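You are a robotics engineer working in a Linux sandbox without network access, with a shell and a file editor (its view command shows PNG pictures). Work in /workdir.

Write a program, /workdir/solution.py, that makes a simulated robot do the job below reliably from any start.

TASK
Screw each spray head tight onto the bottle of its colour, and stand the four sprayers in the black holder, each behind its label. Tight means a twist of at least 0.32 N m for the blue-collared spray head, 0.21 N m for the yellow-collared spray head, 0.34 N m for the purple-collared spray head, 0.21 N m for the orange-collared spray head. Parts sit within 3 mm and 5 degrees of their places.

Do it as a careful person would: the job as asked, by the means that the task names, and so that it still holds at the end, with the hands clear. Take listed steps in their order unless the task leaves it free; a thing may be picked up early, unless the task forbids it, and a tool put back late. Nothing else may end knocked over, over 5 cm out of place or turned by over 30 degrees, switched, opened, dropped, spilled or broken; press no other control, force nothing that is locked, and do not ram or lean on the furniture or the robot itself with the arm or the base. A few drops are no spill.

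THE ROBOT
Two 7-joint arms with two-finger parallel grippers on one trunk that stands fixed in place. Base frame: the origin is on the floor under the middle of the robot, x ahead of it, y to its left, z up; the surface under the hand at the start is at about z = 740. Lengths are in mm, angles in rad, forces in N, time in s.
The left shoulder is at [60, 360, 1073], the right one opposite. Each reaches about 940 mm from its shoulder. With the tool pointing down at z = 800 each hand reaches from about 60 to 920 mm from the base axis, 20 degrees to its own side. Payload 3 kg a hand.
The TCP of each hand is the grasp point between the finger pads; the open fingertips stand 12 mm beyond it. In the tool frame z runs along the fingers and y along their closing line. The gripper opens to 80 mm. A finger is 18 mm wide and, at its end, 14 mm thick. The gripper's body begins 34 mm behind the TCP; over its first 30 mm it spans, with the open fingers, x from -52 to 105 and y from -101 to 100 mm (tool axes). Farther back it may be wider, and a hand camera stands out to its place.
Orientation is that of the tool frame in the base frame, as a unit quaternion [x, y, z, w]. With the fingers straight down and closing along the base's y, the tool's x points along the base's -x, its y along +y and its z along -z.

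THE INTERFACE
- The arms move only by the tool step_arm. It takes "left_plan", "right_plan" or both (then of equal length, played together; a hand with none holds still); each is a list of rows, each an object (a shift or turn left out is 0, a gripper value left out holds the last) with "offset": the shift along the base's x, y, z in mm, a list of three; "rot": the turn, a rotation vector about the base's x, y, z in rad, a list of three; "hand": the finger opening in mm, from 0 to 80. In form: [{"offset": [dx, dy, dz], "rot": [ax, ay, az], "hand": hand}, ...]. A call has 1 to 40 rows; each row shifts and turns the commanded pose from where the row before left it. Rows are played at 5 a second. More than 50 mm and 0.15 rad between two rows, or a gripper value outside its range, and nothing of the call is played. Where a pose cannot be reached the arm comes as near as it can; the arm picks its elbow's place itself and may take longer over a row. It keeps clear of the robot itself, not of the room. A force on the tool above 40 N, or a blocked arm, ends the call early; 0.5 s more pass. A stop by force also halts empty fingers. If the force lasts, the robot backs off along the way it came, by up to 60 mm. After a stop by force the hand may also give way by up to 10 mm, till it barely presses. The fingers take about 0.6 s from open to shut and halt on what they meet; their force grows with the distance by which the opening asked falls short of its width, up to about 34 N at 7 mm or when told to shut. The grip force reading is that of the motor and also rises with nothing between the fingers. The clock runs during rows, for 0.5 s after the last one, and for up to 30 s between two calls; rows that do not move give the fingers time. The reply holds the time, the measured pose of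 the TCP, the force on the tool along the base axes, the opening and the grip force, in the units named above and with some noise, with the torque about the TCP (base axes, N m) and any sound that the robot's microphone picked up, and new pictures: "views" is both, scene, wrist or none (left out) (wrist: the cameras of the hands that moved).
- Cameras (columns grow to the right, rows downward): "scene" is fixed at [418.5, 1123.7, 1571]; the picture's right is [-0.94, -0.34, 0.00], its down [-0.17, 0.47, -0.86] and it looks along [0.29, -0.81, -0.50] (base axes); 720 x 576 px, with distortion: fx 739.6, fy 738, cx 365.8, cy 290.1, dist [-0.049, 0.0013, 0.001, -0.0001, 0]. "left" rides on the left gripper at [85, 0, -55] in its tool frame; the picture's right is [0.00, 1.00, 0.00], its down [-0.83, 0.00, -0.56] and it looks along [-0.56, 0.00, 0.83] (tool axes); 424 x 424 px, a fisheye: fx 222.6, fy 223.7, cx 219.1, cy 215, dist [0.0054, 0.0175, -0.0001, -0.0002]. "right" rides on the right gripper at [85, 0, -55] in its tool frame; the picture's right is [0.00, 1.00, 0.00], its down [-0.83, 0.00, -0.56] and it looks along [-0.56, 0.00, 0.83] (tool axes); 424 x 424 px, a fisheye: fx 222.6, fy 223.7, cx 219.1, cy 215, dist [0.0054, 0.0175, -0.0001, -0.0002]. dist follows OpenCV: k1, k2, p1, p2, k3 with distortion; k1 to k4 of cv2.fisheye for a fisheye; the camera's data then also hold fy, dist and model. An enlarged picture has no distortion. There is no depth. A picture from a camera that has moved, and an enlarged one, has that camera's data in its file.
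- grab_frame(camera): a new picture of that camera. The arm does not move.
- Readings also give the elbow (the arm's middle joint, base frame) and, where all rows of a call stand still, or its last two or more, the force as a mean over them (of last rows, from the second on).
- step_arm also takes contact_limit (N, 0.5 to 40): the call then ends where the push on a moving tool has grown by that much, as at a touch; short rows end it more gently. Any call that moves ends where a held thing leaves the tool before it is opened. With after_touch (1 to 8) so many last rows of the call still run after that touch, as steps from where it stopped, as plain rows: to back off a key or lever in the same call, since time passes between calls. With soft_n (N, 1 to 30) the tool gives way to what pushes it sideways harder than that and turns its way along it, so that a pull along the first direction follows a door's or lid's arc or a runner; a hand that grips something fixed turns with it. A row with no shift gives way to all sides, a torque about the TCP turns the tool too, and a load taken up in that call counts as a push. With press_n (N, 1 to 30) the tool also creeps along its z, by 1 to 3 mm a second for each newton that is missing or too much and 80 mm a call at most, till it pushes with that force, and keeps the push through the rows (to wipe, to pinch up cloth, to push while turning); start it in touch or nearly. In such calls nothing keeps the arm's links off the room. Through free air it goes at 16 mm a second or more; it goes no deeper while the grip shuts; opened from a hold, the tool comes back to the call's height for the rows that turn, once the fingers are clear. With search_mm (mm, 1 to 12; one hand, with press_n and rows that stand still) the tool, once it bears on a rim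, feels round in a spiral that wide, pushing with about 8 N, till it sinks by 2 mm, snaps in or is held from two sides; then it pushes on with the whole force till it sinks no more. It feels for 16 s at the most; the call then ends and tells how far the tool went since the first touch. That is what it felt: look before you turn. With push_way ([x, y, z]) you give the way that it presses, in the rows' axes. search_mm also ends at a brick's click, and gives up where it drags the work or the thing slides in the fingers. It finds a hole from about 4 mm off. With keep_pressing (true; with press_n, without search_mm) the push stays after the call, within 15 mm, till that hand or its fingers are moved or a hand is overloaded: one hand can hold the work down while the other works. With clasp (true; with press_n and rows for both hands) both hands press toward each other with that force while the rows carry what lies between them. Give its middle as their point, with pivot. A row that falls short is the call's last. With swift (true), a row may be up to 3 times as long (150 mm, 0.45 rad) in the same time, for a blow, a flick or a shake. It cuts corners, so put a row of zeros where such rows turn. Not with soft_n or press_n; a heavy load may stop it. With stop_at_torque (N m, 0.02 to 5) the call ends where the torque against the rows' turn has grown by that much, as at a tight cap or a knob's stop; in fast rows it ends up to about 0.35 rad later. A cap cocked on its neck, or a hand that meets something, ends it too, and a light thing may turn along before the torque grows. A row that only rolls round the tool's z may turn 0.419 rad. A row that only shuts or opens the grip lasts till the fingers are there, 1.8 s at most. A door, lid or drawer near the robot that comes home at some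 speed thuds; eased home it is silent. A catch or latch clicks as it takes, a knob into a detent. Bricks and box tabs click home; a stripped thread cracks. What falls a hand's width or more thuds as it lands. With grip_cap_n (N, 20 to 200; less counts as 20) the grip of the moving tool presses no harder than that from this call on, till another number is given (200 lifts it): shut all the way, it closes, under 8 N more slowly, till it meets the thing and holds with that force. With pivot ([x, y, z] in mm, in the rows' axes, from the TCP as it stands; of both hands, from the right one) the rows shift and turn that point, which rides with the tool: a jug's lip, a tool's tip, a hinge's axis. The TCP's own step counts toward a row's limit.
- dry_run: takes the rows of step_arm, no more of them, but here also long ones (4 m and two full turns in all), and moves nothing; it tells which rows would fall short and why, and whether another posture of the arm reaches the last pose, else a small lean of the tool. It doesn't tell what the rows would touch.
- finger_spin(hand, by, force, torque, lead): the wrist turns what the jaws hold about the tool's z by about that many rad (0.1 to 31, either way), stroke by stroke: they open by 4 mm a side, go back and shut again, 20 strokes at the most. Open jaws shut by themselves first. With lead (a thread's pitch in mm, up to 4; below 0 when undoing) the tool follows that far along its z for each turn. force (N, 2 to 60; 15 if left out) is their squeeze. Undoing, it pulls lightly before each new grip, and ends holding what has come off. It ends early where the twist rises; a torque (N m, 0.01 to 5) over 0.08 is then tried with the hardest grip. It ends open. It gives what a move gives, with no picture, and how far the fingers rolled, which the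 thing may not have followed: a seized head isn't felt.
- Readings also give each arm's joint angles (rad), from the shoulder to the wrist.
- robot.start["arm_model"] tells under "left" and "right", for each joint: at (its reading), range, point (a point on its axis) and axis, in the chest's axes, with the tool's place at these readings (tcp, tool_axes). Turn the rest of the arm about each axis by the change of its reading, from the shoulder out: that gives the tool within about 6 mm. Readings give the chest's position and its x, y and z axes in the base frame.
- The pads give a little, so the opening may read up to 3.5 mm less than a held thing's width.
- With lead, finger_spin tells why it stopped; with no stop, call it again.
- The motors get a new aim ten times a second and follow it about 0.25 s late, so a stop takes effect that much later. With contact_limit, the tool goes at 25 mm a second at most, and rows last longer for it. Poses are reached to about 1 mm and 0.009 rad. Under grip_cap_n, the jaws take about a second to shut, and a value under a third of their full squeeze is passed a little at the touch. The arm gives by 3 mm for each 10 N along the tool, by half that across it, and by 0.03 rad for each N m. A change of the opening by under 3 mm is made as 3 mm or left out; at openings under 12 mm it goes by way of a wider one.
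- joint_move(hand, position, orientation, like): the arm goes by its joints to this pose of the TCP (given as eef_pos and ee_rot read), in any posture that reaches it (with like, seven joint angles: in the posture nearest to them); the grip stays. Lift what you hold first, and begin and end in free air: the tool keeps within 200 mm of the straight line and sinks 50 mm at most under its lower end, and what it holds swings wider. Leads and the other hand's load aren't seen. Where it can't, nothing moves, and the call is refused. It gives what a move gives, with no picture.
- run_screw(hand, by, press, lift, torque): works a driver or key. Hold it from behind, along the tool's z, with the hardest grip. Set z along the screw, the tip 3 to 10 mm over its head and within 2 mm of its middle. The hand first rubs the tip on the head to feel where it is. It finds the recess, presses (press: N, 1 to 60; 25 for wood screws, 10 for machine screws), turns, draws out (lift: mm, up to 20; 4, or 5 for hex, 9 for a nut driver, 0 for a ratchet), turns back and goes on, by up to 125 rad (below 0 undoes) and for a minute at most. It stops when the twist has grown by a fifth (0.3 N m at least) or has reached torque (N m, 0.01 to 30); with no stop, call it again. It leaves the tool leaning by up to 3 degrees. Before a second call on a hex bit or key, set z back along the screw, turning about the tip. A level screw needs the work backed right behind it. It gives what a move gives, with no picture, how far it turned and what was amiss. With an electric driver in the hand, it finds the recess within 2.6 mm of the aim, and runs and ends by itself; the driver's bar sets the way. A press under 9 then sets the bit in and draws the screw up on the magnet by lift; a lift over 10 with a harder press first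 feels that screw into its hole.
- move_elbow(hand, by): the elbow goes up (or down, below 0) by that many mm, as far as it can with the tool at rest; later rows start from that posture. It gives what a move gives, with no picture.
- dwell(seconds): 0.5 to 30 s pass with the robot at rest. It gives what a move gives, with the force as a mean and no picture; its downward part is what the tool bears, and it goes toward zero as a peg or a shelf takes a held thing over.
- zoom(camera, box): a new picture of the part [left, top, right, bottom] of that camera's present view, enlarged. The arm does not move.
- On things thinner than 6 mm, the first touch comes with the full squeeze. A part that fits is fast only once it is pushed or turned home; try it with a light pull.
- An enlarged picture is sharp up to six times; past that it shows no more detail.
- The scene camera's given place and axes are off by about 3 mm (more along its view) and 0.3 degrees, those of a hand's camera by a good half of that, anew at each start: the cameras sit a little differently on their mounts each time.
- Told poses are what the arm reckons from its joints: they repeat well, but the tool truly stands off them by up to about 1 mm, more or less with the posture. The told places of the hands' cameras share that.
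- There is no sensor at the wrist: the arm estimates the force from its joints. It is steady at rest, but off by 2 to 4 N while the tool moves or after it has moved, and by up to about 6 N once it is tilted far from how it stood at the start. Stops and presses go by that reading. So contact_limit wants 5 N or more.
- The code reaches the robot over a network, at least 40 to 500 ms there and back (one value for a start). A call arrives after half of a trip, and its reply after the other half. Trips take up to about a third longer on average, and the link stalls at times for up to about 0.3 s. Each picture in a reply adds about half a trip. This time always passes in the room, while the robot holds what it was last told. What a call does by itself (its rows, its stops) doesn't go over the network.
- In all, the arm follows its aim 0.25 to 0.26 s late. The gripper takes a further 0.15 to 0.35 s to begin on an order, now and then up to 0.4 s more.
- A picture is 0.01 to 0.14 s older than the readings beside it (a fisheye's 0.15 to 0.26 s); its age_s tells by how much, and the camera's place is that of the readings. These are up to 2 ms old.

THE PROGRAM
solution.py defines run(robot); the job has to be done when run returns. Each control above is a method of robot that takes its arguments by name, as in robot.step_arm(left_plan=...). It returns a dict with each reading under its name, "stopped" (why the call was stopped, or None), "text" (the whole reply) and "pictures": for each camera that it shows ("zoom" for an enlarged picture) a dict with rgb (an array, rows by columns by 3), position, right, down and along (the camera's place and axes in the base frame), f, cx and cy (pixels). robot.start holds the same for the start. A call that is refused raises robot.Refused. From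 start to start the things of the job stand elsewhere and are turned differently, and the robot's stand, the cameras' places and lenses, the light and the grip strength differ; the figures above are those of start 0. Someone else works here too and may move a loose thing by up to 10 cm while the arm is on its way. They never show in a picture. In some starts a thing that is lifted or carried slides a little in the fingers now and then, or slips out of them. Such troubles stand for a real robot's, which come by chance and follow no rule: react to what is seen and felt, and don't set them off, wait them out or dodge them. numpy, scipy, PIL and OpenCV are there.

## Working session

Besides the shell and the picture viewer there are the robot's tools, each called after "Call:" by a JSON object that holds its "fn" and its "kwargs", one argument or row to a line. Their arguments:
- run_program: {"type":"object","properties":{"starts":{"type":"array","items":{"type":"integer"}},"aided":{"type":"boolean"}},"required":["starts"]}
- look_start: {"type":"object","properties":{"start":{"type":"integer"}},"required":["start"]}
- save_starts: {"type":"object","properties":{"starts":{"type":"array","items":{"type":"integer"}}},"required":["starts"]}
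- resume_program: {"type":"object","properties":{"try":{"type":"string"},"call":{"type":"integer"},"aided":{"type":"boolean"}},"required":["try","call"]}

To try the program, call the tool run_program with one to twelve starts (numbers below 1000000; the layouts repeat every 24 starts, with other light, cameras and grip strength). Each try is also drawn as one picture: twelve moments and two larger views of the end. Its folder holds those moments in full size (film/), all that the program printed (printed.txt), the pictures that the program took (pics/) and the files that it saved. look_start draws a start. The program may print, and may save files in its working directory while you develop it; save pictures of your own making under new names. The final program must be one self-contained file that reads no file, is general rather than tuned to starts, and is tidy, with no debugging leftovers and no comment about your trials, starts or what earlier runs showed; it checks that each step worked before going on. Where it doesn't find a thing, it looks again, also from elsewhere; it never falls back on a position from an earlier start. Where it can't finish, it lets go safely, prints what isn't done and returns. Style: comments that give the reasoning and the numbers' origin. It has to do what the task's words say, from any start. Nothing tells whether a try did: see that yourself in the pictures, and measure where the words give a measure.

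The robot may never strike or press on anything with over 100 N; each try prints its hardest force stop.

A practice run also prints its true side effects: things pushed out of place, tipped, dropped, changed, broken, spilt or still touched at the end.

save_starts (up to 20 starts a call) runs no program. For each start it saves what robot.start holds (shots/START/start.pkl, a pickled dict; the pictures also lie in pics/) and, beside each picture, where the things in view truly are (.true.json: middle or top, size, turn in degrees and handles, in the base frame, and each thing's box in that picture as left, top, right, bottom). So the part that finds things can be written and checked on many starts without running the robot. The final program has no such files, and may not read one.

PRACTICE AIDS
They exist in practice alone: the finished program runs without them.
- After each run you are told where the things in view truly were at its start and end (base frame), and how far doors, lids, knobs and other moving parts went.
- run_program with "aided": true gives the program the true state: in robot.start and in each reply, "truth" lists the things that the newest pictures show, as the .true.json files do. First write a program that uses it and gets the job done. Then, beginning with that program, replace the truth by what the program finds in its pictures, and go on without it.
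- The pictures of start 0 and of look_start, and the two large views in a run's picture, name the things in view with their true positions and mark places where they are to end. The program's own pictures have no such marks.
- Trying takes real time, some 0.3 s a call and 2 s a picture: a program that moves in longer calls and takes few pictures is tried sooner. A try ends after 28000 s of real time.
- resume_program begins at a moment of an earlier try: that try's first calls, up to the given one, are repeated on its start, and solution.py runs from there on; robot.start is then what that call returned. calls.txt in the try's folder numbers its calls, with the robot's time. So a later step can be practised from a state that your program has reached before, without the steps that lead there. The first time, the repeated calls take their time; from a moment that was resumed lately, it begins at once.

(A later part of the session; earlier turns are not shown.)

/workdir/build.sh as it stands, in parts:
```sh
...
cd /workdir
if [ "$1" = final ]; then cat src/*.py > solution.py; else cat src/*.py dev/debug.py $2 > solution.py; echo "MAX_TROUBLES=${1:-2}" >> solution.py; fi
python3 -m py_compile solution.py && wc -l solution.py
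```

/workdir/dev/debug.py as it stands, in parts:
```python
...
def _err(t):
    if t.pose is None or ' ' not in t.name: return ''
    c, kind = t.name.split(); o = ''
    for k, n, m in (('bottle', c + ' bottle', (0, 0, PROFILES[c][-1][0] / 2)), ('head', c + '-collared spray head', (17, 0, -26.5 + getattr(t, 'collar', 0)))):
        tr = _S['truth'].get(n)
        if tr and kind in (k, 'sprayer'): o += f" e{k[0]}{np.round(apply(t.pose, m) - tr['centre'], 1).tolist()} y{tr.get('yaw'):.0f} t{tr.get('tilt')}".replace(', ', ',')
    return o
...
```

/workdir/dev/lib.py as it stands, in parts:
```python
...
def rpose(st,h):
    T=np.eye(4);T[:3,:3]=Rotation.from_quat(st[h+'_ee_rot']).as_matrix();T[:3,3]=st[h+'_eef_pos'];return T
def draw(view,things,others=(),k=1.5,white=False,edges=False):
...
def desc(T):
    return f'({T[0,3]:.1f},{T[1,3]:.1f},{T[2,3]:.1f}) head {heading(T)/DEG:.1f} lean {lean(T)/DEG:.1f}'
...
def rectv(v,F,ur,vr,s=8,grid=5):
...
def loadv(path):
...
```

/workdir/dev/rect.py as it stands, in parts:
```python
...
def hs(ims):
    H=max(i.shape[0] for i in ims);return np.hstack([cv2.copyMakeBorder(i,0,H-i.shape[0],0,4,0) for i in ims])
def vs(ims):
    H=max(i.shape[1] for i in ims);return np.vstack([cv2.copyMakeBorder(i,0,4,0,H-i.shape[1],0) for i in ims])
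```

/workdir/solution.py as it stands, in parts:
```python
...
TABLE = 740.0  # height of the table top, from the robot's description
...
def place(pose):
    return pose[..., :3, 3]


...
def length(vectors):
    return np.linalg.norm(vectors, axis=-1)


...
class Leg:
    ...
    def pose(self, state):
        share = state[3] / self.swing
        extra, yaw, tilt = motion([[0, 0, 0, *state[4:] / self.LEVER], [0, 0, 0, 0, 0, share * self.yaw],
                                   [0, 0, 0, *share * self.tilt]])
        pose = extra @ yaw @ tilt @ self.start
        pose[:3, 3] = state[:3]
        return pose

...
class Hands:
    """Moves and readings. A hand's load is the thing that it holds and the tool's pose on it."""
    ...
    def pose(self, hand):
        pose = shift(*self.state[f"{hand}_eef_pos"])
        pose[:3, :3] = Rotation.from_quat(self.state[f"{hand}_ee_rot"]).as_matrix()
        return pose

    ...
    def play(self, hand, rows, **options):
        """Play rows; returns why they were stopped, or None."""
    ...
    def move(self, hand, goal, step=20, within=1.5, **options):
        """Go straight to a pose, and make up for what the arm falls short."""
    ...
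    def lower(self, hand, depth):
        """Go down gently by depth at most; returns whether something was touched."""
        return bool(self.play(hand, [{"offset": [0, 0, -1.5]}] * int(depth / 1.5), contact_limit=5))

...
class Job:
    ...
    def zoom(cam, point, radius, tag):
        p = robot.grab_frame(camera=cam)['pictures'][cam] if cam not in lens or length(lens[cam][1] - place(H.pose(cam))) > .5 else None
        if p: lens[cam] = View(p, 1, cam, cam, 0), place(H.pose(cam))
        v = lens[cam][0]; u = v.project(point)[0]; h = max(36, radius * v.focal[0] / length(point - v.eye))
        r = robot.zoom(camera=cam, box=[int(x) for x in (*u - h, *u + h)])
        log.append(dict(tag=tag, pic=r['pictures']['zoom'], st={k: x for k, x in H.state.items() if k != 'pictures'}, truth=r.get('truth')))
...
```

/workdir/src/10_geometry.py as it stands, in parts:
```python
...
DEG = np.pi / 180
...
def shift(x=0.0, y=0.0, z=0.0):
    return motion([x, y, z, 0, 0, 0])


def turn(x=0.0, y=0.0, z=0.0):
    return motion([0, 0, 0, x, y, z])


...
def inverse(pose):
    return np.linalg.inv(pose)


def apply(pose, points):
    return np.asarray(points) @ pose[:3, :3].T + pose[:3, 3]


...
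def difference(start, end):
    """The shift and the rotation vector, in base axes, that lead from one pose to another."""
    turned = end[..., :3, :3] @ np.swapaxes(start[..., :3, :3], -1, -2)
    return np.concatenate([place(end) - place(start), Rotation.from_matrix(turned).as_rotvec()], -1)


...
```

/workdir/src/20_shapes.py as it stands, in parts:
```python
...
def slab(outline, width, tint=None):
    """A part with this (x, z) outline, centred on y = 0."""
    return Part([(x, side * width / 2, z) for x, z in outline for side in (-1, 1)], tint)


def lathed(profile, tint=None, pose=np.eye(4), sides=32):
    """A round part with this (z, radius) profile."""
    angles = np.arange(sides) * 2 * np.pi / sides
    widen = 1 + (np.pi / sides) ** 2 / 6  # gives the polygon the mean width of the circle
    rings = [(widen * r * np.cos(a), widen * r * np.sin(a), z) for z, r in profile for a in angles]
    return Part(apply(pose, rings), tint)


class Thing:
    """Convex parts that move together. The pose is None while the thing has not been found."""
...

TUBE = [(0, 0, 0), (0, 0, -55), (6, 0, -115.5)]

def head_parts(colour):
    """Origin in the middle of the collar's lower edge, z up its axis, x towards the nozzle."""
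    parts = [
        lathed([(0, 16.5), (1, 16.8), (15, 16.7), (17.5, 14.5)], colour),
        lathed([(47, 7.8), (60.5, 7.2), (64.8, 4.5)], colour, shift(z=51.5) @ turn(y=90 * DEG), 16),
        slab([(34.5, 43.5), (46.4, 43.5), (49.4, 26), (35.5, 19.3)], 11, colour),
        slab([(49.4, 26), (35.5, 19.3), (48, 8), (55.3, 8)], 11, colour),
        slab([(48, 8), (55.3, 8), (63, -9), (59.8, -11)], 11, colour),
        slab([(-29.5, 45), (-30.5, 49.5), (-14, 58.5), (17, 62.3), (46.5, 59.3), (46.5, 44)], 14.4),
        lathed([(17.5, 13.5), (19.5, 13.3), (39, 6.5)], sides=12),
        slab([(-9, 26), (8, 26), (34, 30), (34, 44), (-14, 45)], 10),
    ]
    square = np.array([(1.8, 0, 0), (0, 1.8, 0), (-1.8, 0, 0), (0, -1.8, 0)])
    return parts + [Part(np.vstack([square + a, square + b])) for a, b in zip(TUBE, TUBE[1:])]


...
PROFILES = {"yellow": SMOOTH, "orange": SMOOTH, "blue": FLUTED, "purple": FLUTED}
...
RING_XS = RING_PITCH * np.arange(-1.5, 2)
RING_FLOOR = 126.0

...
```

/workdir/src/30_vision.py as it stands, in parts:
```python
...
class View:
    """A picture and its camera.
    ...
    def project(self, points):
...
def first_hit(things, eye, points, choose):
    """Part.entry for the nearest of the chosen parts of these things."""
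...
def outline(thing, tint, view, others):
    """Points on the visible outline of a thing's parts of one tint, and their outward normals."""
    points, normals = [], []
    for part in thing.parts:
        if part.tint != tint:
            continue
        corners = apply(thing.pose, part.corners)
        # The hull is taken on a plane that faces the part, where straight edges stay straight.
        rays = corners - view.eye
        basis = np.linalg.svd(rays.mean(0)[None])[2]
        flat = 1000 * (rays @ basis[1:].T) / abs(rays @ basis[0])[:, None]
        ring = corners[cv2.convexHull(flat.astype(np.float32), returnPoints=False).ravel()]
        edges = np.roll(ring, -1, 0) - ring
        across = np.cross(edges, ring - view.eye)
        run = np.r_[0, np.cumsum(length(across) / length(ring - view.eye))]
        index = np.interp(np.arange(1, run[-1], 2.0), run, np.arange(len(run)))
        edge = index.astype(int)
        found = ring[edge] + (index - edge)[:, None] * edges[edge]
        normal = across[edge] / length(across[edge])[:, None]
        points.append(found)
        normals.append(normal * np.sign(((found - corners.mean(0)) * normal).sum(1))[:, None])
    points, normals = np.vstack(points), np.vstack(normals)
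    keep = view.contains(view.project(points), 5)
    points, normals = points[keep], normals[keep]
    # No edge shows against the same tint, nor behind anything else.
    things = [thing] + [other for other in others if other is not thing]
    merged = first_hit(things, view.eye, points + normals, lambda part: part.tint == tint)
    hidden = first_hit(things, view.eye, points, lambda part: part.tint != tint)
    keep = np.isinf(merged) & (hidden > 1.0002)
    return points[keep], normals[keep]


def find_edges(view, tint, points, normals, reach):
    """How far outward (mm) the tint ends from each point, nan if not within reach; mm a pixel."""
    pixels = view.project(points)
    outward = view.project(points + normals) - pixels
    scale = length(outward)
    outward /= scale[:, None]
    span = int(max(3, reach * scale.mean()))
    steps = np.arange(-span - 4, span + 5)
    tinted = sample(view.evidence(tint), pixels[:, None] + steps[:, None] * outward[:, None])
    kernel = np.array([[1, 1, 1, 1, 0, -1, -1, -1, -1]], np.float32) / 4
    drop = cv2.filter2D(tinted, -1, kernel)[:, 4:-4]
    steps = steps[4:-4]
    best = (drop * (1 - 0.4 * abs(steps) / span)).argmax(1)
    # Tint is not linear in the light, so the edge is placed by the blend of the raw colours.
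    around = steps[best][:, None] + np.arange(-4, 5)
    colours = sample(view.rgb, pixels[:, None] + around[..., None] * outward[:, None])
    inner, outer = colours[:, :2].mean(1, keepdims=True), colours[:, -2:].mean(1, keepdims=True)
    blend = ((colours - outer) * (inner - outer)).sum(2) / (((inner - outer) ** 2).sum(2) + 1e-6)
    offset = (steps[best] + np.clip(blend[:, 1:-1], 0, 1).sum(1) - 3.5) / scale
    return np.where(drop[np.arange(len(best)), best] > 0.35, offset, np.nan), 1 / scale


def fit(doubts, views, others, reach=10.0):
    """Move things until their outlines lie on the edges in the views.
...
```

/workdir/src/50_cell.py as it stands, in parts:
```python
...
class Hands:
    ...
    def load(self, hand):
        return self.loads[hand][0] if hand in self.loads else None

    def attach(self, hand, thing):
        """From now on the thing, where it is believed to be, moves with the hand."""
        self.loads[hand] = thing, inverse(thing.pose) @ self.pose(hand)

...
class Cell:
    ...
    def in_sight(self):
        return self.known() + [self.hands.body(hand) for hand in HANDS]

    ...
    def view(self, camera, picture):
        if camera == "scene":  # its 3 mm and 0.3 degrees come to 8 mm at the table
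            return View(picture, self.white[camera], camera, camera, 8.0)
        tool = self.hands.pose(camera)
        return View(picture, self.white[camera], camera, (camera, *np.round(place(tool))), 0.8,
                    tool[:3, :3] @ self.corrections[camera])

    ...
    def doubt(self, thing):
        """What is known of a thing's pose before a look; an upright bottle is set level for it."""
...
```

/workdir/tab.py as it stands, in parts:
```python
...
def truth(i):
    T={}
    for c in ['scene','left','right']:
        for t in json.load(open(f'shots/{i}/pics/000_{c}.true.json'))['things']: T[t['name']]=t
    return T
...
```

View /workdir/pics/m.jpg

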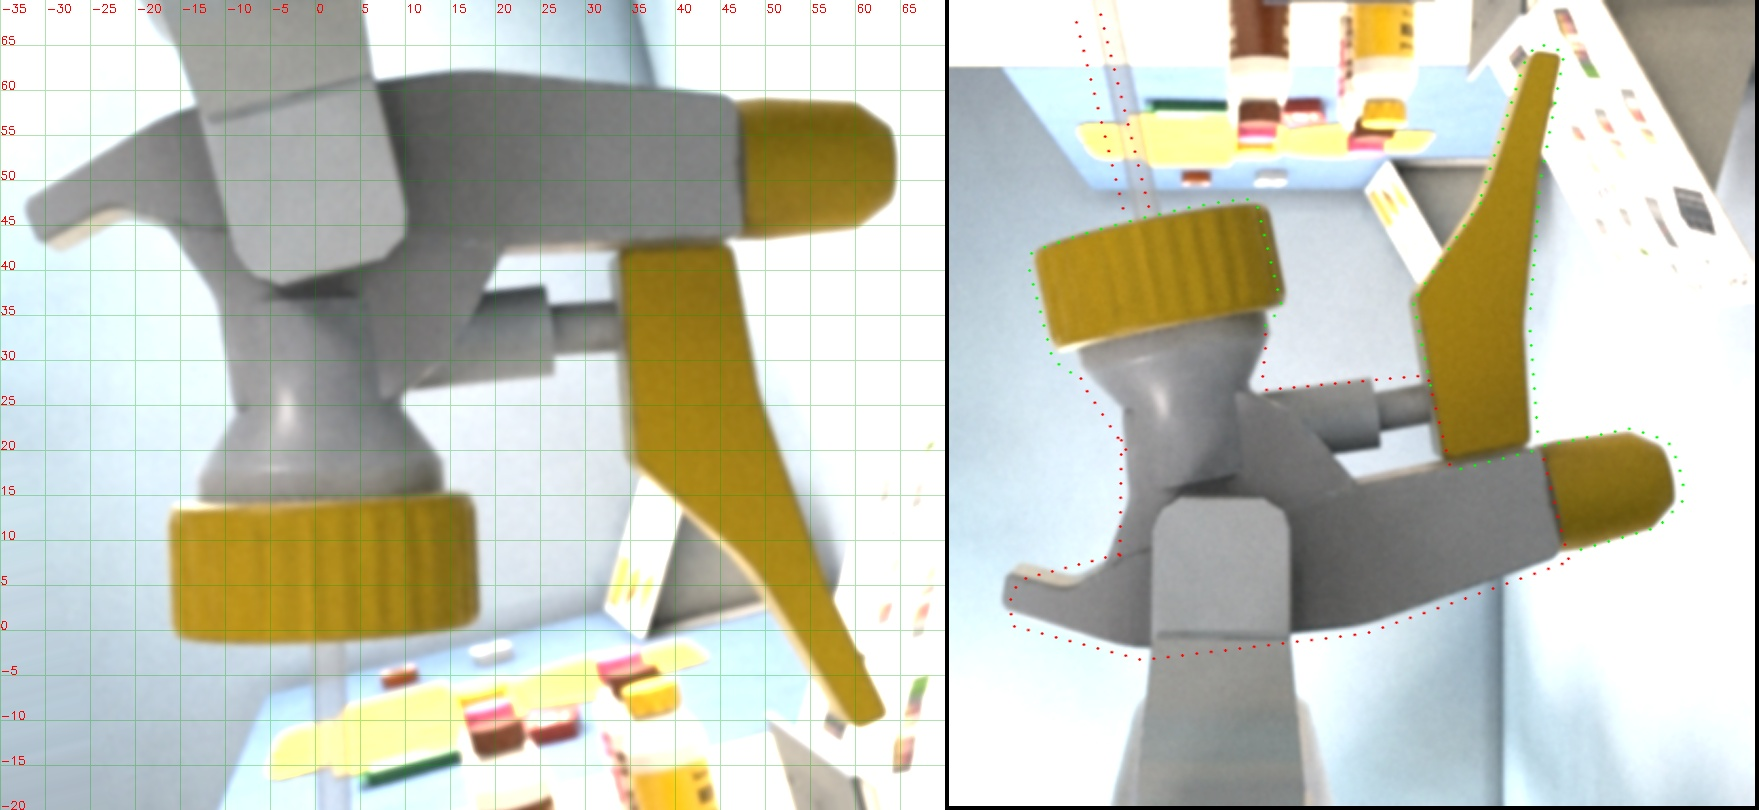

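View /workdir/pics/m2.jpg

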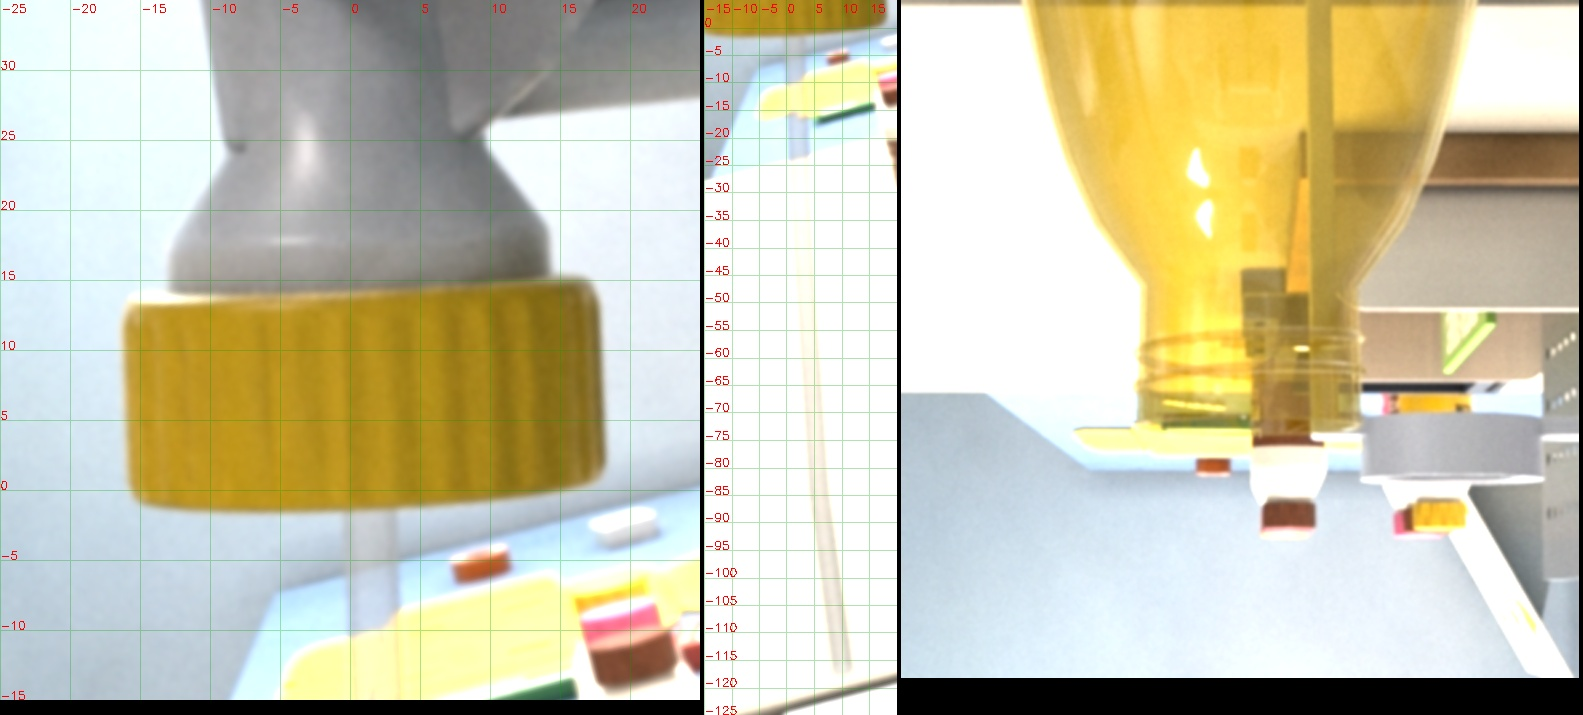

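```bash
cd /workdir && cat > /tmp/a.py <<'EOF'
exec(open('/workdir/dev/lib.py').read())
L=pickle.load(open('/workdir/runs/015_start6/log.pkl','rb'))
d,V0,T0=loadv('/workdir/runs/013_start6/v016.pkl');W=d['views'][0][1]
V={}
for e in L:
    v=View(e['pic'],W,'left','left',1e-3,rpose(e['st'],'left')[:3,:3]@np.array([-.2,.19,1.15]));v.e=e;V[e['tag']]=v;v.hands=[]
hold=inverse(T0['yellow head'].pose)@rpose(d['state'],'right')
col=[lathed([(0,16.2),(.8,17),(14.2,17),(15,16.2)],'yellow')]
for a in ('0','90','-90'):
    h=Thing('c',col,rpose(V['head'+a].e['st'],'right')@inverse(hold)@turn(z=-1.6*DEG));p0=h.pose
    print(a,fit({h:(h.pose,[4,.01,4,1e-3,.1,1e-3] if a=='0' else [.01,4,4,.1,1e-3,1e-3])},[V['collar'+a]],[],4),desc(h.pose),difference(np.eye(4),inverse(p0)@h.pose))
    if a=='0': P=h.pose;b=draw(V['collar0'],[h],k=1.9)
pickle.dump(P,open('/tmp/P.pkl','wb'))
a=rectv(V['head0'],P@shift(y=5),(-35,70),(-20,70),s=10)
cv2.imwrite('/workdir/pics/m.jpg',hs([a,b,rectv(V['tube0'],P,(-10,15),(-125,5),s=7,grid=5)]))
cv2.imwrite('/workdir/pics/m2.jpg',hs([draw(V[k],[],k=1.5) for k in ('head90','head-90')]))
EOF
python3 /tmp/a.py
```

```text
0 {<__main__.Thing object at 0x7f3f7a546650>: np.float64(0.8679245283018868)} (445.2,-278.6,1039.2) head -0.1 lean 12.1 [ 1.06 -0.   -1.42  0.   -0.    0.  ]
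90 {<__main__.Thing object at 0x7f3f7a2c0dd0>: np.float64(0.7777777777777778)} (455.0,-265.8,1039.5) head -89.7 lean 12.5 [ 0.   -0.45 -1.64 -0.04 -0.    0.  ]
-90 {<__main__.Thing object at 0x7f3f7a28cf30>: np.float64(0.4727272727272727)} (455.3,-290.2,1040.2) head 90.1 lean 12.5 [ 0.    0.79 -1.32 -0.01 -0.    0.  ]
```

View /workdir/pics/m.jpg

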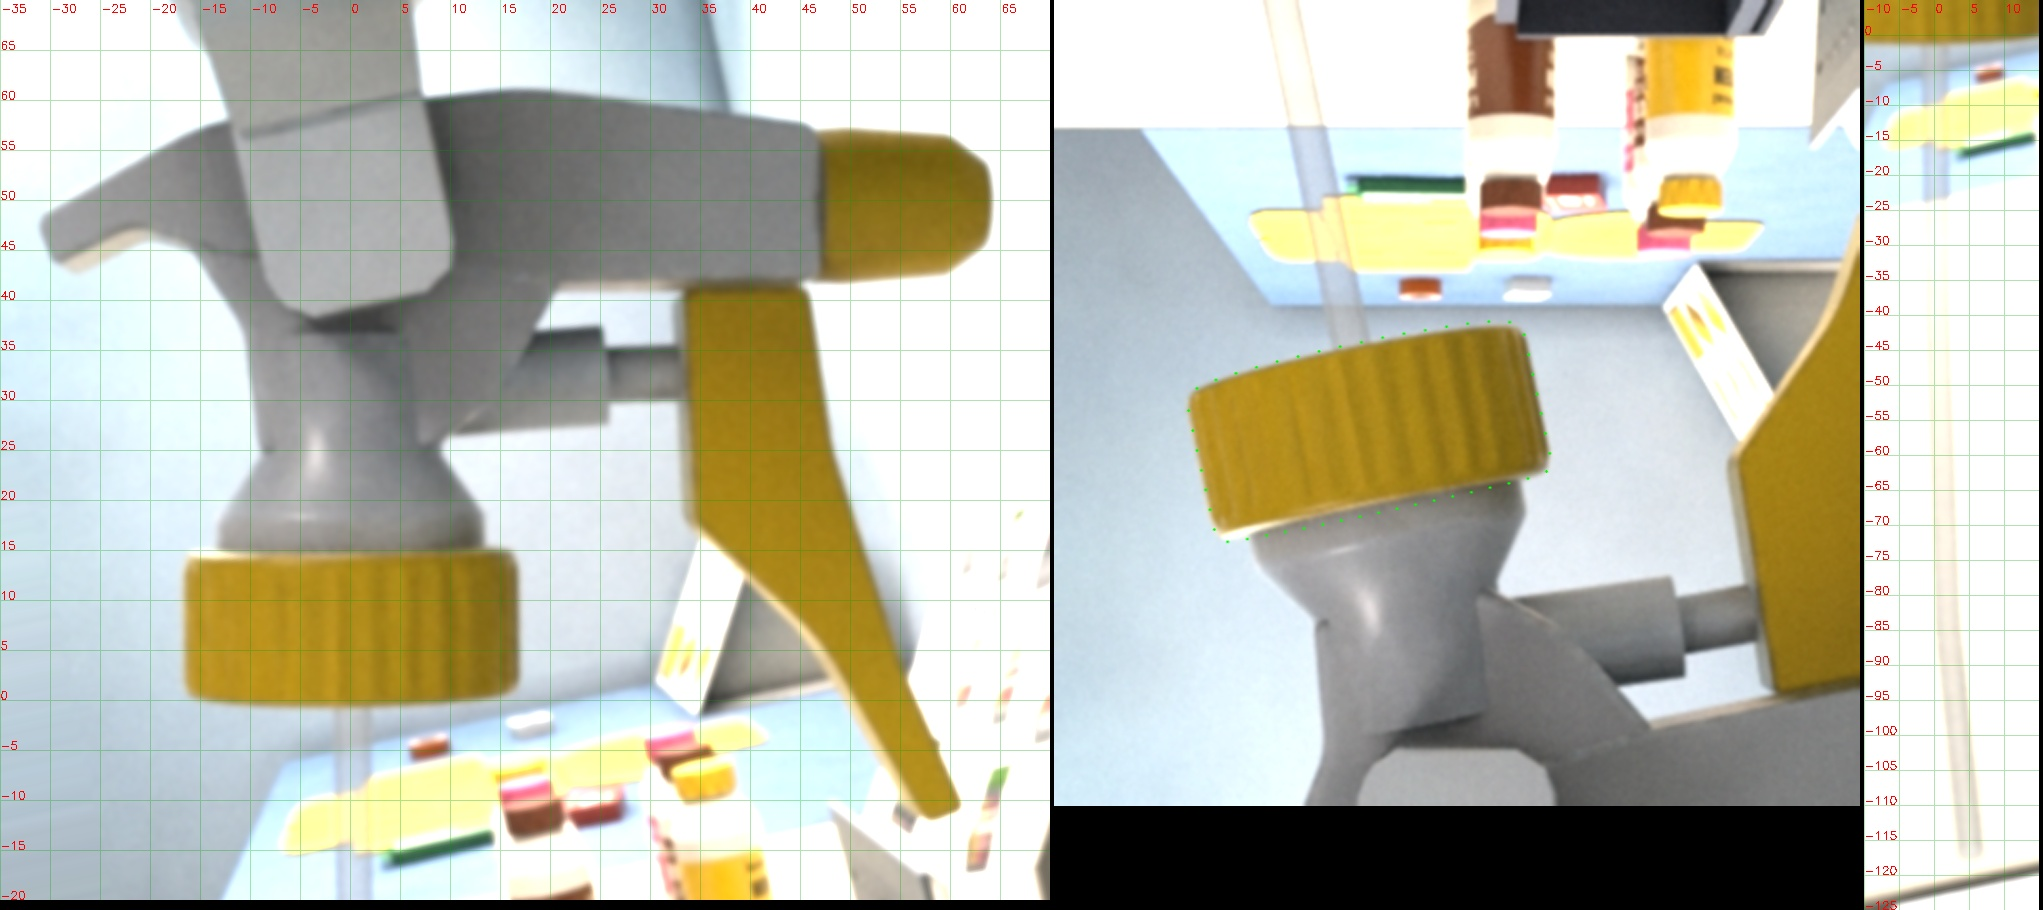

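View /workdir/pics/m2.jpg

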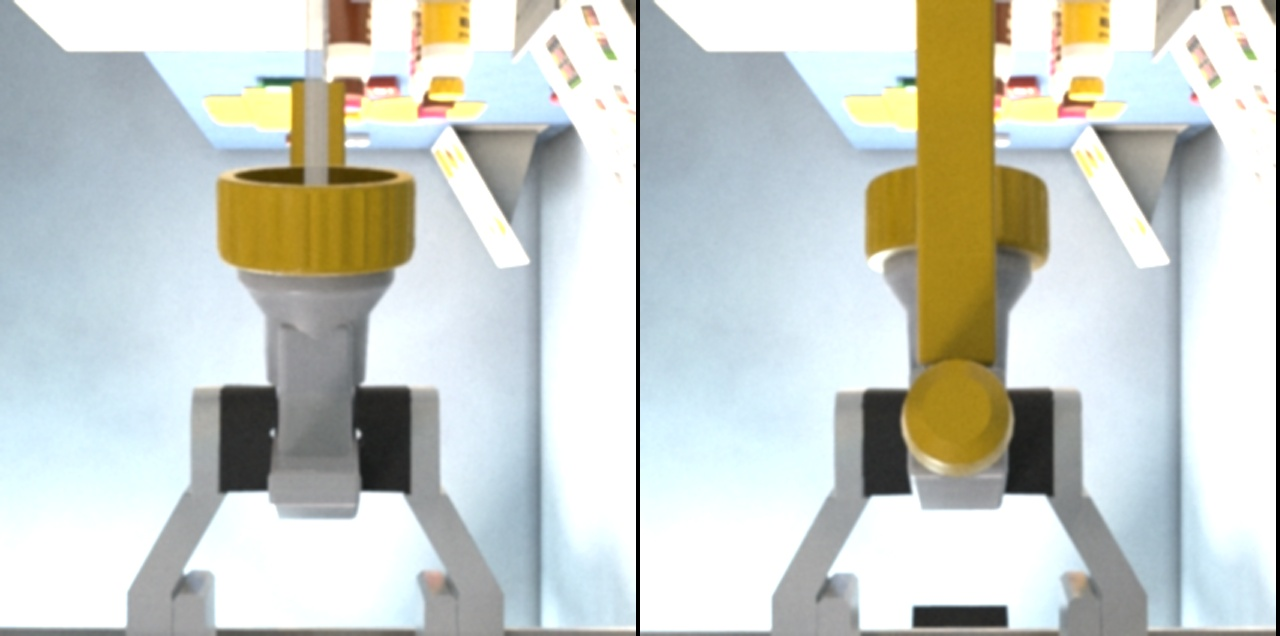

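```bash
cd /workdir && python3 - <<'EOF'
import re
p='src/20_shapes.py';s=open(p).read()
a=s.index('TUBE = [');b=s.index('    square = np.array')
s=s[:a]+'''TUBE = [(0, 0, 0), (0.8, 0, -65), (5, 0, -117)]


def head_parts(colour):
    """Origin in the middle of the collar's lower edge, z up its axis, x towards the nozzle.

    Collar, nozzle and trigger (in three pieces) have the colour; top, neck, pump and tube do not.
    """
    parts = [
        lathed([(0, 16.2), (0.8, 17), (14.2, 17), (15, 16.2)], colour),
        lathed([(47.4, 7.7), (60.6, 7), (64.5, 4.3)], colour, shift(z=50) @ turn(y=90 * DEG), 16),
        slab([(33.5, 41.5), (45.7, 41.5), (48.3, 24.5), (34.3, 17.7)], 10.5, colour),
        slab([(48.3, 24.5), (34.3, 17.7), (46.8, 5.5), (54.3, 5.5)], 10.5, colour),
        slab([(46.8, 5.5), (54.3, 5.5), (61, -10.7), (57.2, -12.1)], 10.5, colour),
        slab([(-30, 44), (-31, 48.3), (-15, 57.3), (17, 61), (46.5, 57.5), (46.5, 42)], 14.4),
        lathed([(15, 13.5), (18.5, 13.5), (38, 7)], sides=12),
        slab([(-9, 25), (8, 25), (33, 29), (33, 42), (-14, 44)], 10),
    ]
'''+s[b:]
s=s.replace('RING_FLOOR = 126.0','RING_FLOOR = 127.0')
open(p,'w').write(s)
p='src/30_vision.py';s=open(p).read()
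s=s.replace('''    points, normals = [], []
    for part in thing.parts:''','''    points, normals = [np.empty((0, 3))], [np.empty((0, 3))]
    for part in thing.parts:''')
s=s.replace('''        flat = 1000 * (rays @ basis[1:].T) / abs(rays @ basis[0])[:, None]
        ring = corners[cv2.convexHull(flat.astype(np.float32), returnPoints=False).ravel()]
''','''        flat = np.float32(view.focal[0] * (rays @ basis[1:].T) / abs(rays @ basis[0])[:, None])
        hull = cv2.convexHull(flat, returnPoints=False).ravel()
        if cv2.contourArea(flat[hull]) < 1.2 * cv2.arcLength(flat[hull], True):
            continue  # what is under 2.4 pixels wide has no edges to speak of
        ring = corners[hull]
''')
open(p,'w').write(s)
p='dev/debug.py';s=open(p).read()
s=s.replace('(17, 0, -26.5 +','(16.7, 0, -28 +')
open(p,'w').write(s)
EOF
cat >> dev/lib.py <<'EOF'
def err(t,truth):
    if t.pose is None or ' ' not in t.name: return ''
    c, kind = t.name.split(); o = ''
    for k, n, m in (('bottle', c + ' bottle', (0, 0, PROFILES[c][-1][0] / 2)), ('head', c + '-collared spray head', (16.7, 0, -28 + getattr(t, 'collar', 0)))):
        tr = truth.get(n)
        if tr and kind in (k, 'sprayer'): o += f" e{k[0]}{np.round(apply(t.pose, m) - tr['centre'], 1).tolist()} y{tr.get('yaw'):.0f} t{tr.get('tilt')}".replace(', ', ',')
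    return o
class FakeRobot:
    Refused=KeyError
    def __init__(s,n): s.start=pickle.load(open(f'/workdir/shots/{n%24}/start.pkl','rb'))
def cellv(path):
    d,V,T=loadv(path);c=Cell(FakeRobot(int(path.split('start')[-1].split('/')[0])));c.hands.state=d['state']
    c.holder=T['holder'];c.room.pose=c.holder.pose;c.labels=['orange','purple','yellow','blue']
    if 'rack' in T: c.rack=T['rack']
    c.loose=[t for n,t in T.items() if ' ' in n]
    for h,n in d['loads'].items(): c.hands.attach(h,T[n])
    return d,V,T,c
EOF
cat > /tmp/a.py <<'EOF'
exec(open('/workdir/dev/lib.py').read())
for n in list(range(5,9))+list(range(12,28)):
    d,V,T,c=cellv(f'/workdir/runs/013_start6/v{n:03d}.pkl');th=[T[x] for x in d['things']]
    r=fit({t:c.doubt(t) for t in th},V,c.in_sight(),15)
    print(n,' | '.join(f"{t.name} {desc(t.pose)} q{r[t]:.2f}{err(t,d['truth'])}" for t in th))
EOF
python3 /tmp/a.py
```

```text
5 blue head (717.6,-502.9,866.9) head 92.2 lean 0.8 q0.79 eh[4.0,-1.6,-0.4] y-90 t0
6 yellow head (503.4,-502.6,866.9) head 90.0 lean 0.6 q0.87 eh[0.4,-1.2,-0.3] y-90 t0
7 purple head (574.7,-502.7,867.0) head 91.1 lean 0.8 q0.86 eh[1.5,-1.4,-0.2] y-90 t0
8 orange head (645.4,-502.9,867.0) head 91.6 lean 1.1 q0.82 eh[2.1,-1.7,-0.3] y-90 t0
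12 yellow head (503.1,-502.9,867.1) head 89.9 lean 0.0 q0.78 eh[0.1,-1.2,0.1] y-90 t0
13 yellow head (450.8,-281.5,1025.7) head 31.2 lean 0.4 q0.88 eh[-1.7,-0.9,1.8] y-150 t1 | yellow bottle (454.6,-277.8,739.9) head 61.1 lean 0.0 q0.98 eb[-1.4,0.2,0.2] y-105 t0
14 yellow head (455.9,-276.6,890.1) head 27.7 lean 1.9 q0.94 eh[-0.6,-1.3,0.7] y-152 t2 | yellow bottle (455.1,-278.2,739.9) head 60.7 lean 0.0 q0.98 eb[-0.9,-0.2,0.1] y-105 t0
15 yellow head (454.9,-277.8,889.5) head 28.3 lean 0.7 q0.93 eh[-1.1,-1.6,1.7] y-151 t1 | yellow bottle (455.4,-278.2,739.9) head 66.4 lean 0.0 q0.97 eb[-0.6,-0.2,0.1] y-105 t0
16 yellow head (456.0,-278.1,890.2) head 28.2 lean 0.7 q0.93 eh[-0.9,-1.2,1.4] y-151 t1 | yellow bottle (455.7,-278.0,739.9) head 68.2 lean 0.0 q0.97 eb[-0.3,-0.0,0.1] y-105 t0
17 yellow head (456.5,-277.7,890.4) head 27.8 lean 0.9 q0.93 eh[-0.4,-0.8,0.6] y-152 t1 | yellow bottle (455.8,-278.0,739.9) head 67.7 lean 0.0 q0.97 eb[-0.2,-0.0,0.1] y-105 t0
18 yellow head (456.2,-277.3,890.3) head 27.9 lean 1.0 q0.93 eh[-0.6,-1.3,1.6] y-152 t1 | yellow bottle (455.8,-278.0,739.9) head 66.2 lean 0.0 q0.97 eb[-0.2,-0.0,0.1] y-105 t0
19 yellow head (456.2,-278.0,890.5) head 28.4 lean 1.2 q0.94 eh[-0.6,-0.8,0.8] y-151 t1 | yellow bottle (456.1,-277.9,739.9) head 66.3 lean 0.0 q0.97 eb[0.1,0.1,0.1] y-105 t0
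20 yellow head (450.4,-277.1,1023.3) head -0.2 lean 0.7 q0.92 eh[-1.6,1.0,1.5] y178 t1 | yellow bottle (455.7,-276.9,739.9) head 67.0 lean 0.0 q0.98 eb[-1.3,1.1,0.2] y-105 t0
21 yellow head (457.9,-276.1,890.4) head -2.2 lean 1.1 q0.94 eh[-0.9,0.3,1.8] y178 t2 | yellow bottle (456.0,-277.6,739.9) head 65.6 lean 0.0 q0.97 eb[-1.0,0.3,0.1] y-105 t0
22 yellow sprayer (460.8,-279.6,740.0) head 0.2 lean 0.0 q0.84 eb[1.8,0.4,0.2] y-105 t0 eh[1.5,0.4,1.5] y-180 t0
23 yellow sprayer (464.6,-280.8,740.0) head 89.7 lean 0.0 q0.90 eb[0.6,-0.8,0.2] y-120 t0 eh[0.7,-1.1,0.4] y-90 t0
24 yellow sprayer (467.2,-281.2,740.0) head -39.6 lean 0.0 q0.81 eb[0.2,-0.2,0.2] y-162 t0 eh[0.1,-0.9,0.5] y141 t0
25 yellow sprayer (465.4,-281.4,738.4) head -39.3 lean 0.2 q0.96 eb[-0.4,-0.2,-1.4] y-162 t0 eh[-1.4,0.3,-1.1] y141 t0
26 yellow sprayer (467.2,-277.7,739.9) head -62.9 lean 0.0 q0.74 eb[0.1,1.3,0.2] y-166 t0 eh[-1.2,1.5,0.4] y120 t0
27 yellow sprayer (666.3,-138.1,787.0) head -58.9 lean 0.2 q0.98 eb[-0.5,0.0,-0.8] y-165 t0 eh[-0.8,0.8,-0.5] y120 t0 | holder (667.7,-186.3,739.8) head 0.1 lean 0.0 q0.64
```

```bash
cd /workdir && cat >> dev/lib.py <<'EOF'
def drawq(view,things,others=(),k=1.5):
    im=np.clip(view.rgb[:,:,::-1]*190,0,255).astype(np.uint8);im=cv2.resize(im,None,fx=k,fy=k,interpolation=cv2.INTER_CUBIC)
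    for t in things:
        for tint in {p.tint for p in t.parts if p.tint}:
            P,N=outline(t,tint,view,others)
            if not len(P): continue
            o,px=find_edges(view,tint,P,N,1.5);ok=np.nan_to_num(abs(o),nan=99)<1+px
            print('  ',view.camera,t.name,tint,ok.sum(),len(P))
            for u,g in zip((view.project(P)+.5)*k-.5,ok): cv2.circle(im,tuple(np.round(u*16).astype(int)),14,(0,255,0) if g else (0,0,255),-1,cv2.LINE_AA,4)
    return im
EOF
cat > /tmp/a.py <<'EOF'
exec(open('/workdir/dev/lib.py').read())
ims=[]
for n in (27,26,12):
    d,V,T,c=cellv(f'/workdir/runs/013_start6/v{n:03d}.pkl');th=[T[x] for x in d['things']]
    r=fit({t:c.doubt(t) for t in th},V,c.in_sight(),15)
    ims+=[drawq(v,th,c.in_sight(),k=1.4) for v in V if v.camera!='scene']
cv2.imwrite('/workdir/pics/m.jpg',vs([hs(ims[:2]),hs(ims[2:])]))
EOF
python3 /tmp/a.py; sed -n 125,140p runs/013_start6/calls.txt
```

```text
   left yellow sprayer yellow 157 159
   left holder black 321 379
   right yellow sprayer yellow 267 270
   right holder purple 15 20
   right holder yellow 48 69
   right holder black 76 274
   right holder blue 51 65
   left yellow sprayer yellow 130 171
   right yellow head yellow 23 25
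125 175.9 s zoom
126 176.4 s zoom
127 177.9 s step_arm
128 180.4 s step_arm
129 185.0 s step_arm
130 185.2 s zoom
131 185.6 s zoom
132 187.3 s step_arm
133 188.7 s step_arm
134 190.0 s step_arm
135 192.9 s step_arm
136 194.6 s step_arm
137 196.4 s step_arm
138 198.2 s step_arm
139 198.5 s dry_run
140 205.6 s step_arm
```

View /workdir/pics/m.jpg

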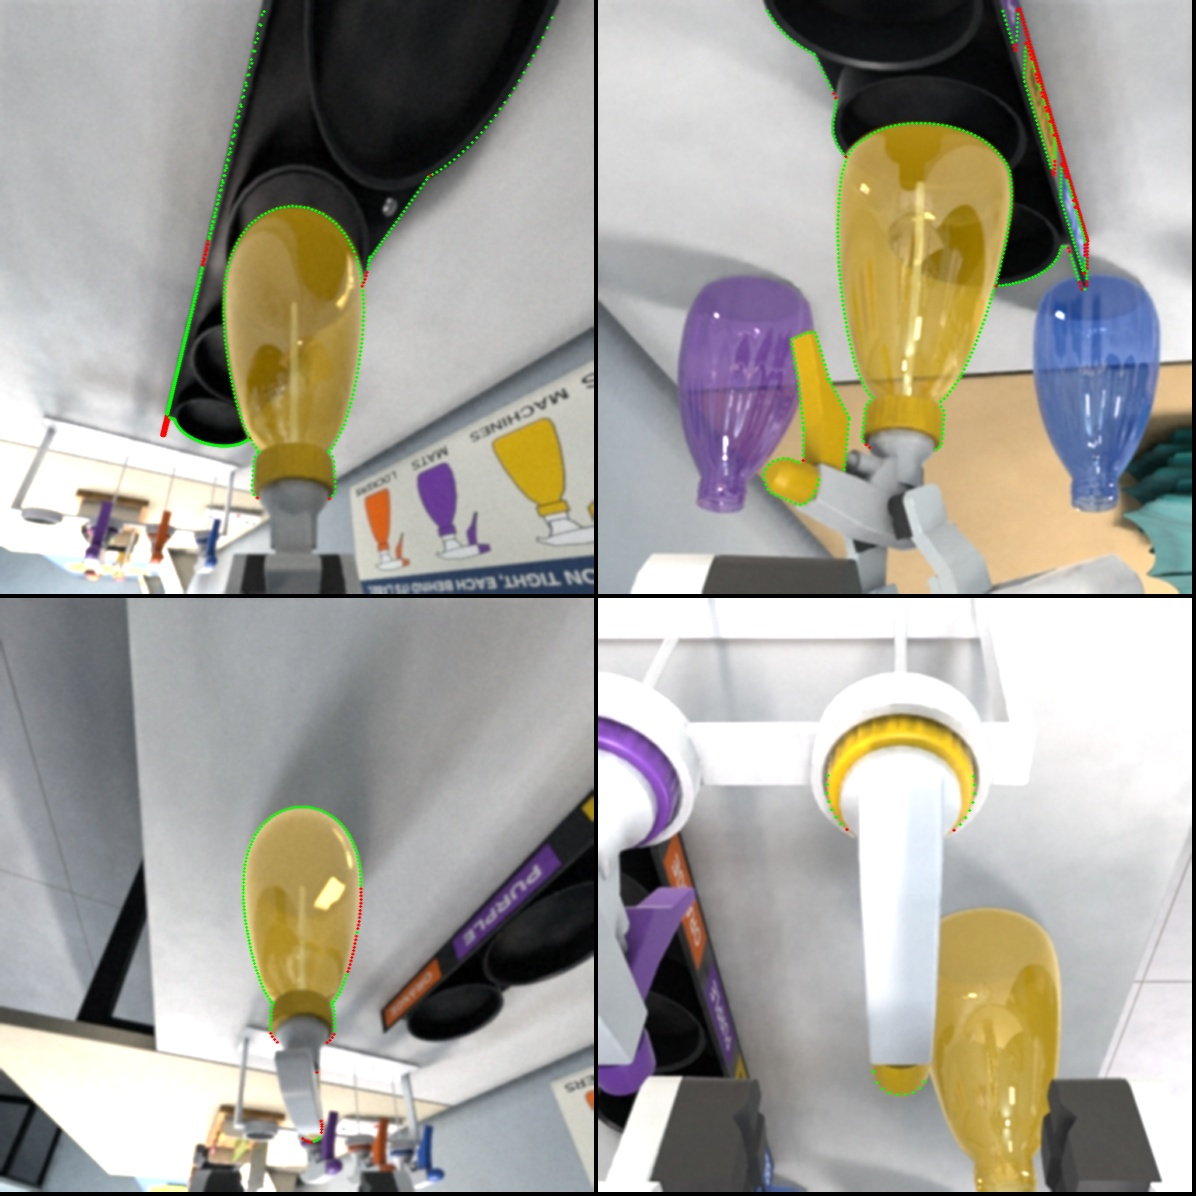

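```bash
cd /workdir && python3 - <<'EOF'
p='src/30_vision.py';s=open(p).read()
s=s.replace('''        flat = np.float32(view.focal[0] * (rays @ basis[1:].T) / abs(rays @ basis[0])[:, None])
        hull = cv2.convexHull(flat, returnPoints=False).ravel()
        if cv2.contourArea(flat[hull]) < 1.2 * cv2.arcLength(flat[hull], True):
            continue  # what is under 2.4 pixels wide has no edges to speak of
        ring = corners[hull]
''','''        flat = 1000 * (rays @ basis[1:].T) / abs(rays @ basis[0])[:, None]
        ring = corners[cv2.convexHull(flat.astype(np.float32), returnPoints=False).ravel()]
''')
s=s.replace('''    points, normals = [np.empty((0, 3))], [np.empty((0, 3))]
''','''    points, normals = [], []
''')
a=s.index('    # No edge shows against');b=s.index('def find_edges')
s=s[:a]+'''    # An edge shows where the tint is in front just inside it, and not there just outside it.
    things = [thing] + [other for other in others if other is not thing]
    three_pixels = 3 * length(points - view.eye)[:, None] / view.focal[0]
    probes = np.vstack([points - three_pixels * normals, points, points + normals])
    same = first_hit(things, view.eye, probes, lambda part: part.tint == tint).reshape(3, -1)
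    other = first_hit(things, view.eye, probes, lambda part: part.tint != tint).reshape(3, -1)
    keep = (same[0] < other[0]) & (other[1] > 1) & np.isinf(same[2])
    return points[keep], normals[keep]


'''+s[b:]
open(p,'w').write(s)
EOF
python3 /tmp/a.py
cat > dev/e10.py <<'EOF'

def run(robot):
    H = Hands(robot)
    def tr(tag):
        r = robot.zoom(camera='left', box=[100, 100, 320, 320])
        T = {t['name']: t for t in r['truth']}
        b, h = T['yellow bottle'], T['yellow-collared spray head']
        print(tag, place(H.pose('right')).round(1), H.state['right_contact_force'], b['centre'], b['tilt'], h['centre'], h['tilt'], H.state['time_s'], [l for l in H.state['text'].split('\n') if not l.startswith(('left', 'right_', 'time', 'chest', 'pict'))])
        return np.array(b['centre'])
    b0 = b = tr('start'); P = H.pose('right'); P[:3, 3] = 456.7, -276.9, TABLE + 198
    for d in ((2.5, 0), (0, 3), (-3, -1)):
        H.move('right', shift(d[0] + b[0] - b0[0], d[1] + b[1] - b0[1], 0) @ P, step=5, within=.5)
        H.lower('right', 18); tr(f'touch {d}')
        H.play('right', [{}] * 2, press_n=8, search_mm=4, push_way=[0, 0, -1]); tr('search')
        H.move('right', shift(z=TABLE + 198 - H.pose('right')[2, 3]) @ H.pose('right'), step=5); b = tr('up')
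EOF
cat src/*.py dev/e10.py > solution.py
```

```text
   left yellow sprayer yellow 157 158
   left holder black 321 341
   right yellow sprayer yellow 267 269
   right holder black 76 117
   right holder yellow 47 58
   right holder purple 15 16
   right holder blue 45 53
   left yellow sprayer yellow 129 159
   right yellow head yellow 23 23
```

Call:
{"fn": "resume_program", "kwargs": {
  "try": "013_start6",
  "call": 129,
  "aided": true
}}

```text
start 6: the program ran to its end; ended at 267 s after 31 calls; force stops 0; side effects: washed yellow head is still touched; picture: runs/016_start6/film.png
truly, at the start (base frame, mm): blue bottle middle [617.0, 81.0, 809.0], turned -81.0 degrees; yellow bottle middle [482.0, -30.0, 811.0], turned -97.0 degrees; purple bottle middle [834.0, 55.0, 809.0], turned -53.0 degrees; orange bottle middle [475.0, 104.0, 811.0], turned -23.0 degrees; blue-collared spray head middle [713.0, -485.0, 839.0], turned -90.0 degrees; yellow-collared spray head middle [503.0, -485.0, 839.0], turned -90.0 degrees; purple-collared spray head middle [573.0, -485.0, 839.0], turned -90.0 degrees; orange-collared spray head middle [643.0, -485.0, 839.0], turned -90.0 degrees; yellow trigger middle [503.0, -457.0, 885.0], turned to -0.0 degrees (shut 0.0, open 20.0); purple trigger middle [573.0, -457.0, 885.0], turned to -0.0 degrees (shut 0.0, open 20.0); orange trigger middle [643.0, -457.0, 885.0], turned to -0.0 degrees (shut 0.0, open 20.0); blue trigger middle [713.0, -457.0, 885.0], turned to -0.0 degrees (shut 0.0, open 20.0)
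truly, at the end (base frame, mm): blue bottle middle [617.0, 81.0, 809.0], turned -81.0 degrees; yellow bottle middle [457.0, -281.0, 811.0], turned -104.0 degrees; purple bottle middle [834.0, 55.0, 809.0], turned -53.0 degrees; orange bottle middle [475.0, 104.0, 811.0], turned -23.0 degrees; blue-collared spray head middle [713.0, -485.0, 839.0], turned -90.0 degrees; yellow-collared spray head middle [472.0, -279.0, 860.0], turned 179.0 degrees; purple-collared spray head middle [573.0, -485.0, 839.0], turned -90.0 degrees; orange-collared spray head middle [643.0, -485.0, 839.0], turned -90.0 degrees; yellow trigger middle [500.0, -279.0, 907.0], turned to -0.0 degrees (shut 0.0, open 20.0); purple trigger middle [573.0, -457.0, 885.0], turned to -0.0 degrees (shut 0.0, open 20.0); orange trigger middle [643.0, -457.0, 885.0], turned to -0.0 degrees (shut 0.0, open 20.0); blue trigger middle [713.0, -457.0, 885.0], turned to -0.0 degrees (shut 0.0, open 20.0)
truly, parts that move: yellow trigger turns from 0 (shut) to 20 (open) degrees: -0 at the start, -0 to -0 on the way, -0 at the end; purple trigger turns from 0 (shut) to 20 (open) degrees: -0 at the start, -0 to -0 on the way, -0 at the end; orange trigger turns from 0 (shut) to 20 (open) degrees: -0 at the start, -0 to -0 on the way, -0 at the end; blue trigger turns from 0 (shut) to 20 (open) degrees: -0 at the start, -0 to -0 on the way, -0 at the end
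start [ 456.7 -275.9  940.4] [-0.3, -0.5, -0.3] [457.0, -278.0, 811.0] 0 [476.0, -277.0, 861.0] 2 185.0 ["right joints allow a turn about the tool's z of: [2.618, -4.712]"]
touch (2.5, 0) [ 459.1 -277.5  932.7] [0.3, -0.1, -0.1] [457.0, -278.0, 811.0] 0 [478.0, -278.0, 854.0] 2 191.2 ["right joints allow a turn about the tool's z of: [2.618, -4.712]", "stopped in row 6 (right hand): the force on the tool changed by as much as was asked; the commanded pose now lies on the row's line, as far along as the tool got"]
search [ 462.5 -276.9  932.3] [-2.3, -2.3, 7.5] [460.0, -277.0, 811.0] 0 [479.0, -277.0, 853.0] 0 208.9 ["right joints allow a turn about the tool's z of: [2.618, -4.712]", 'the right tool went since the first touch: [3.1, 0.6, -0.6]']
up [ 461.8 -277.3  937.9] [0.9, -0.6, 0.5] [460.0, -277.0, 811.0] 0 [479.0, -277.0, 859.0] 0 212.1 ["right joints allow a turn about the tool's z of: [2.618, -4.712]"]
touch (0, 3) [ 460.1 -273.8  932.2] [-1.3, -0.7, 2.0] [460.0, -277.0, 811.0] 0 [477.0, -274.0, 853.0] 0 218.5 ["right joints allow a turn about the tool's z of: [2.618, -4.712]", "stopped in row 6 (right hand): the force on the tool changed by as much as was asked; the commanded pose now lies on the row's line, as far along as the tool got"]
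search [ 453.  -274.9  932. ] [-0.2, -3.0, 5.1] [459.0, -277.0, 811.0] 0 [471.0, -276.0, 853.0] 1 236.1 ["right joints allow a turn about the tool's z of: [2.618, -4.712]", 'the right tool went since the first touch: [-7.7, -1.5, -0.3]']
up [ 452.4 -275.1  938.1] [-0.1, -0.9, -2.6] [459.0, -277.0, 811.0] 0 [471.0, -276.0, 859.0] 1 239.4 ["right joints allow a turn about the tool's z of: [2.618, -4.712]"]
touch (-3, -1) [ 455.7 -277.   932. ] [-0.5, -1.9, -1.0] [459.0, -277.0, 811.0] 0 [473.0, -277.0, 853.0] 1 246.2 ["right joints allow a turn about the tool's z of: [2.618, -4.712]", "stopped in row 7 (right hand): the force on the tool changed by as much as was asked; the commanded pose now lies on the row's line, as far along as the tool got"]
search [ 454.7 -278.1  932.3] [-2.9, -1.8, 9.6] [458.0, -281.0, 812.0] 1 [472.0, -279.0, 854.0] 1 263.6 ["right joints allow a turn about the tool's z of: [2.618, -4.712]", 'the right tool went since the first touch: [-1.6, -1.2, 0.3]']
up [ 454.4 -277.5  938.2] [0.2, -1.6, -0.3] [457.0, -281.0, 811.0] 0 [472.0, -279.0, 860.0] 1 266.8 ["right joints allow a turn about the tool's z of: [2.618, -4.712]"]
```

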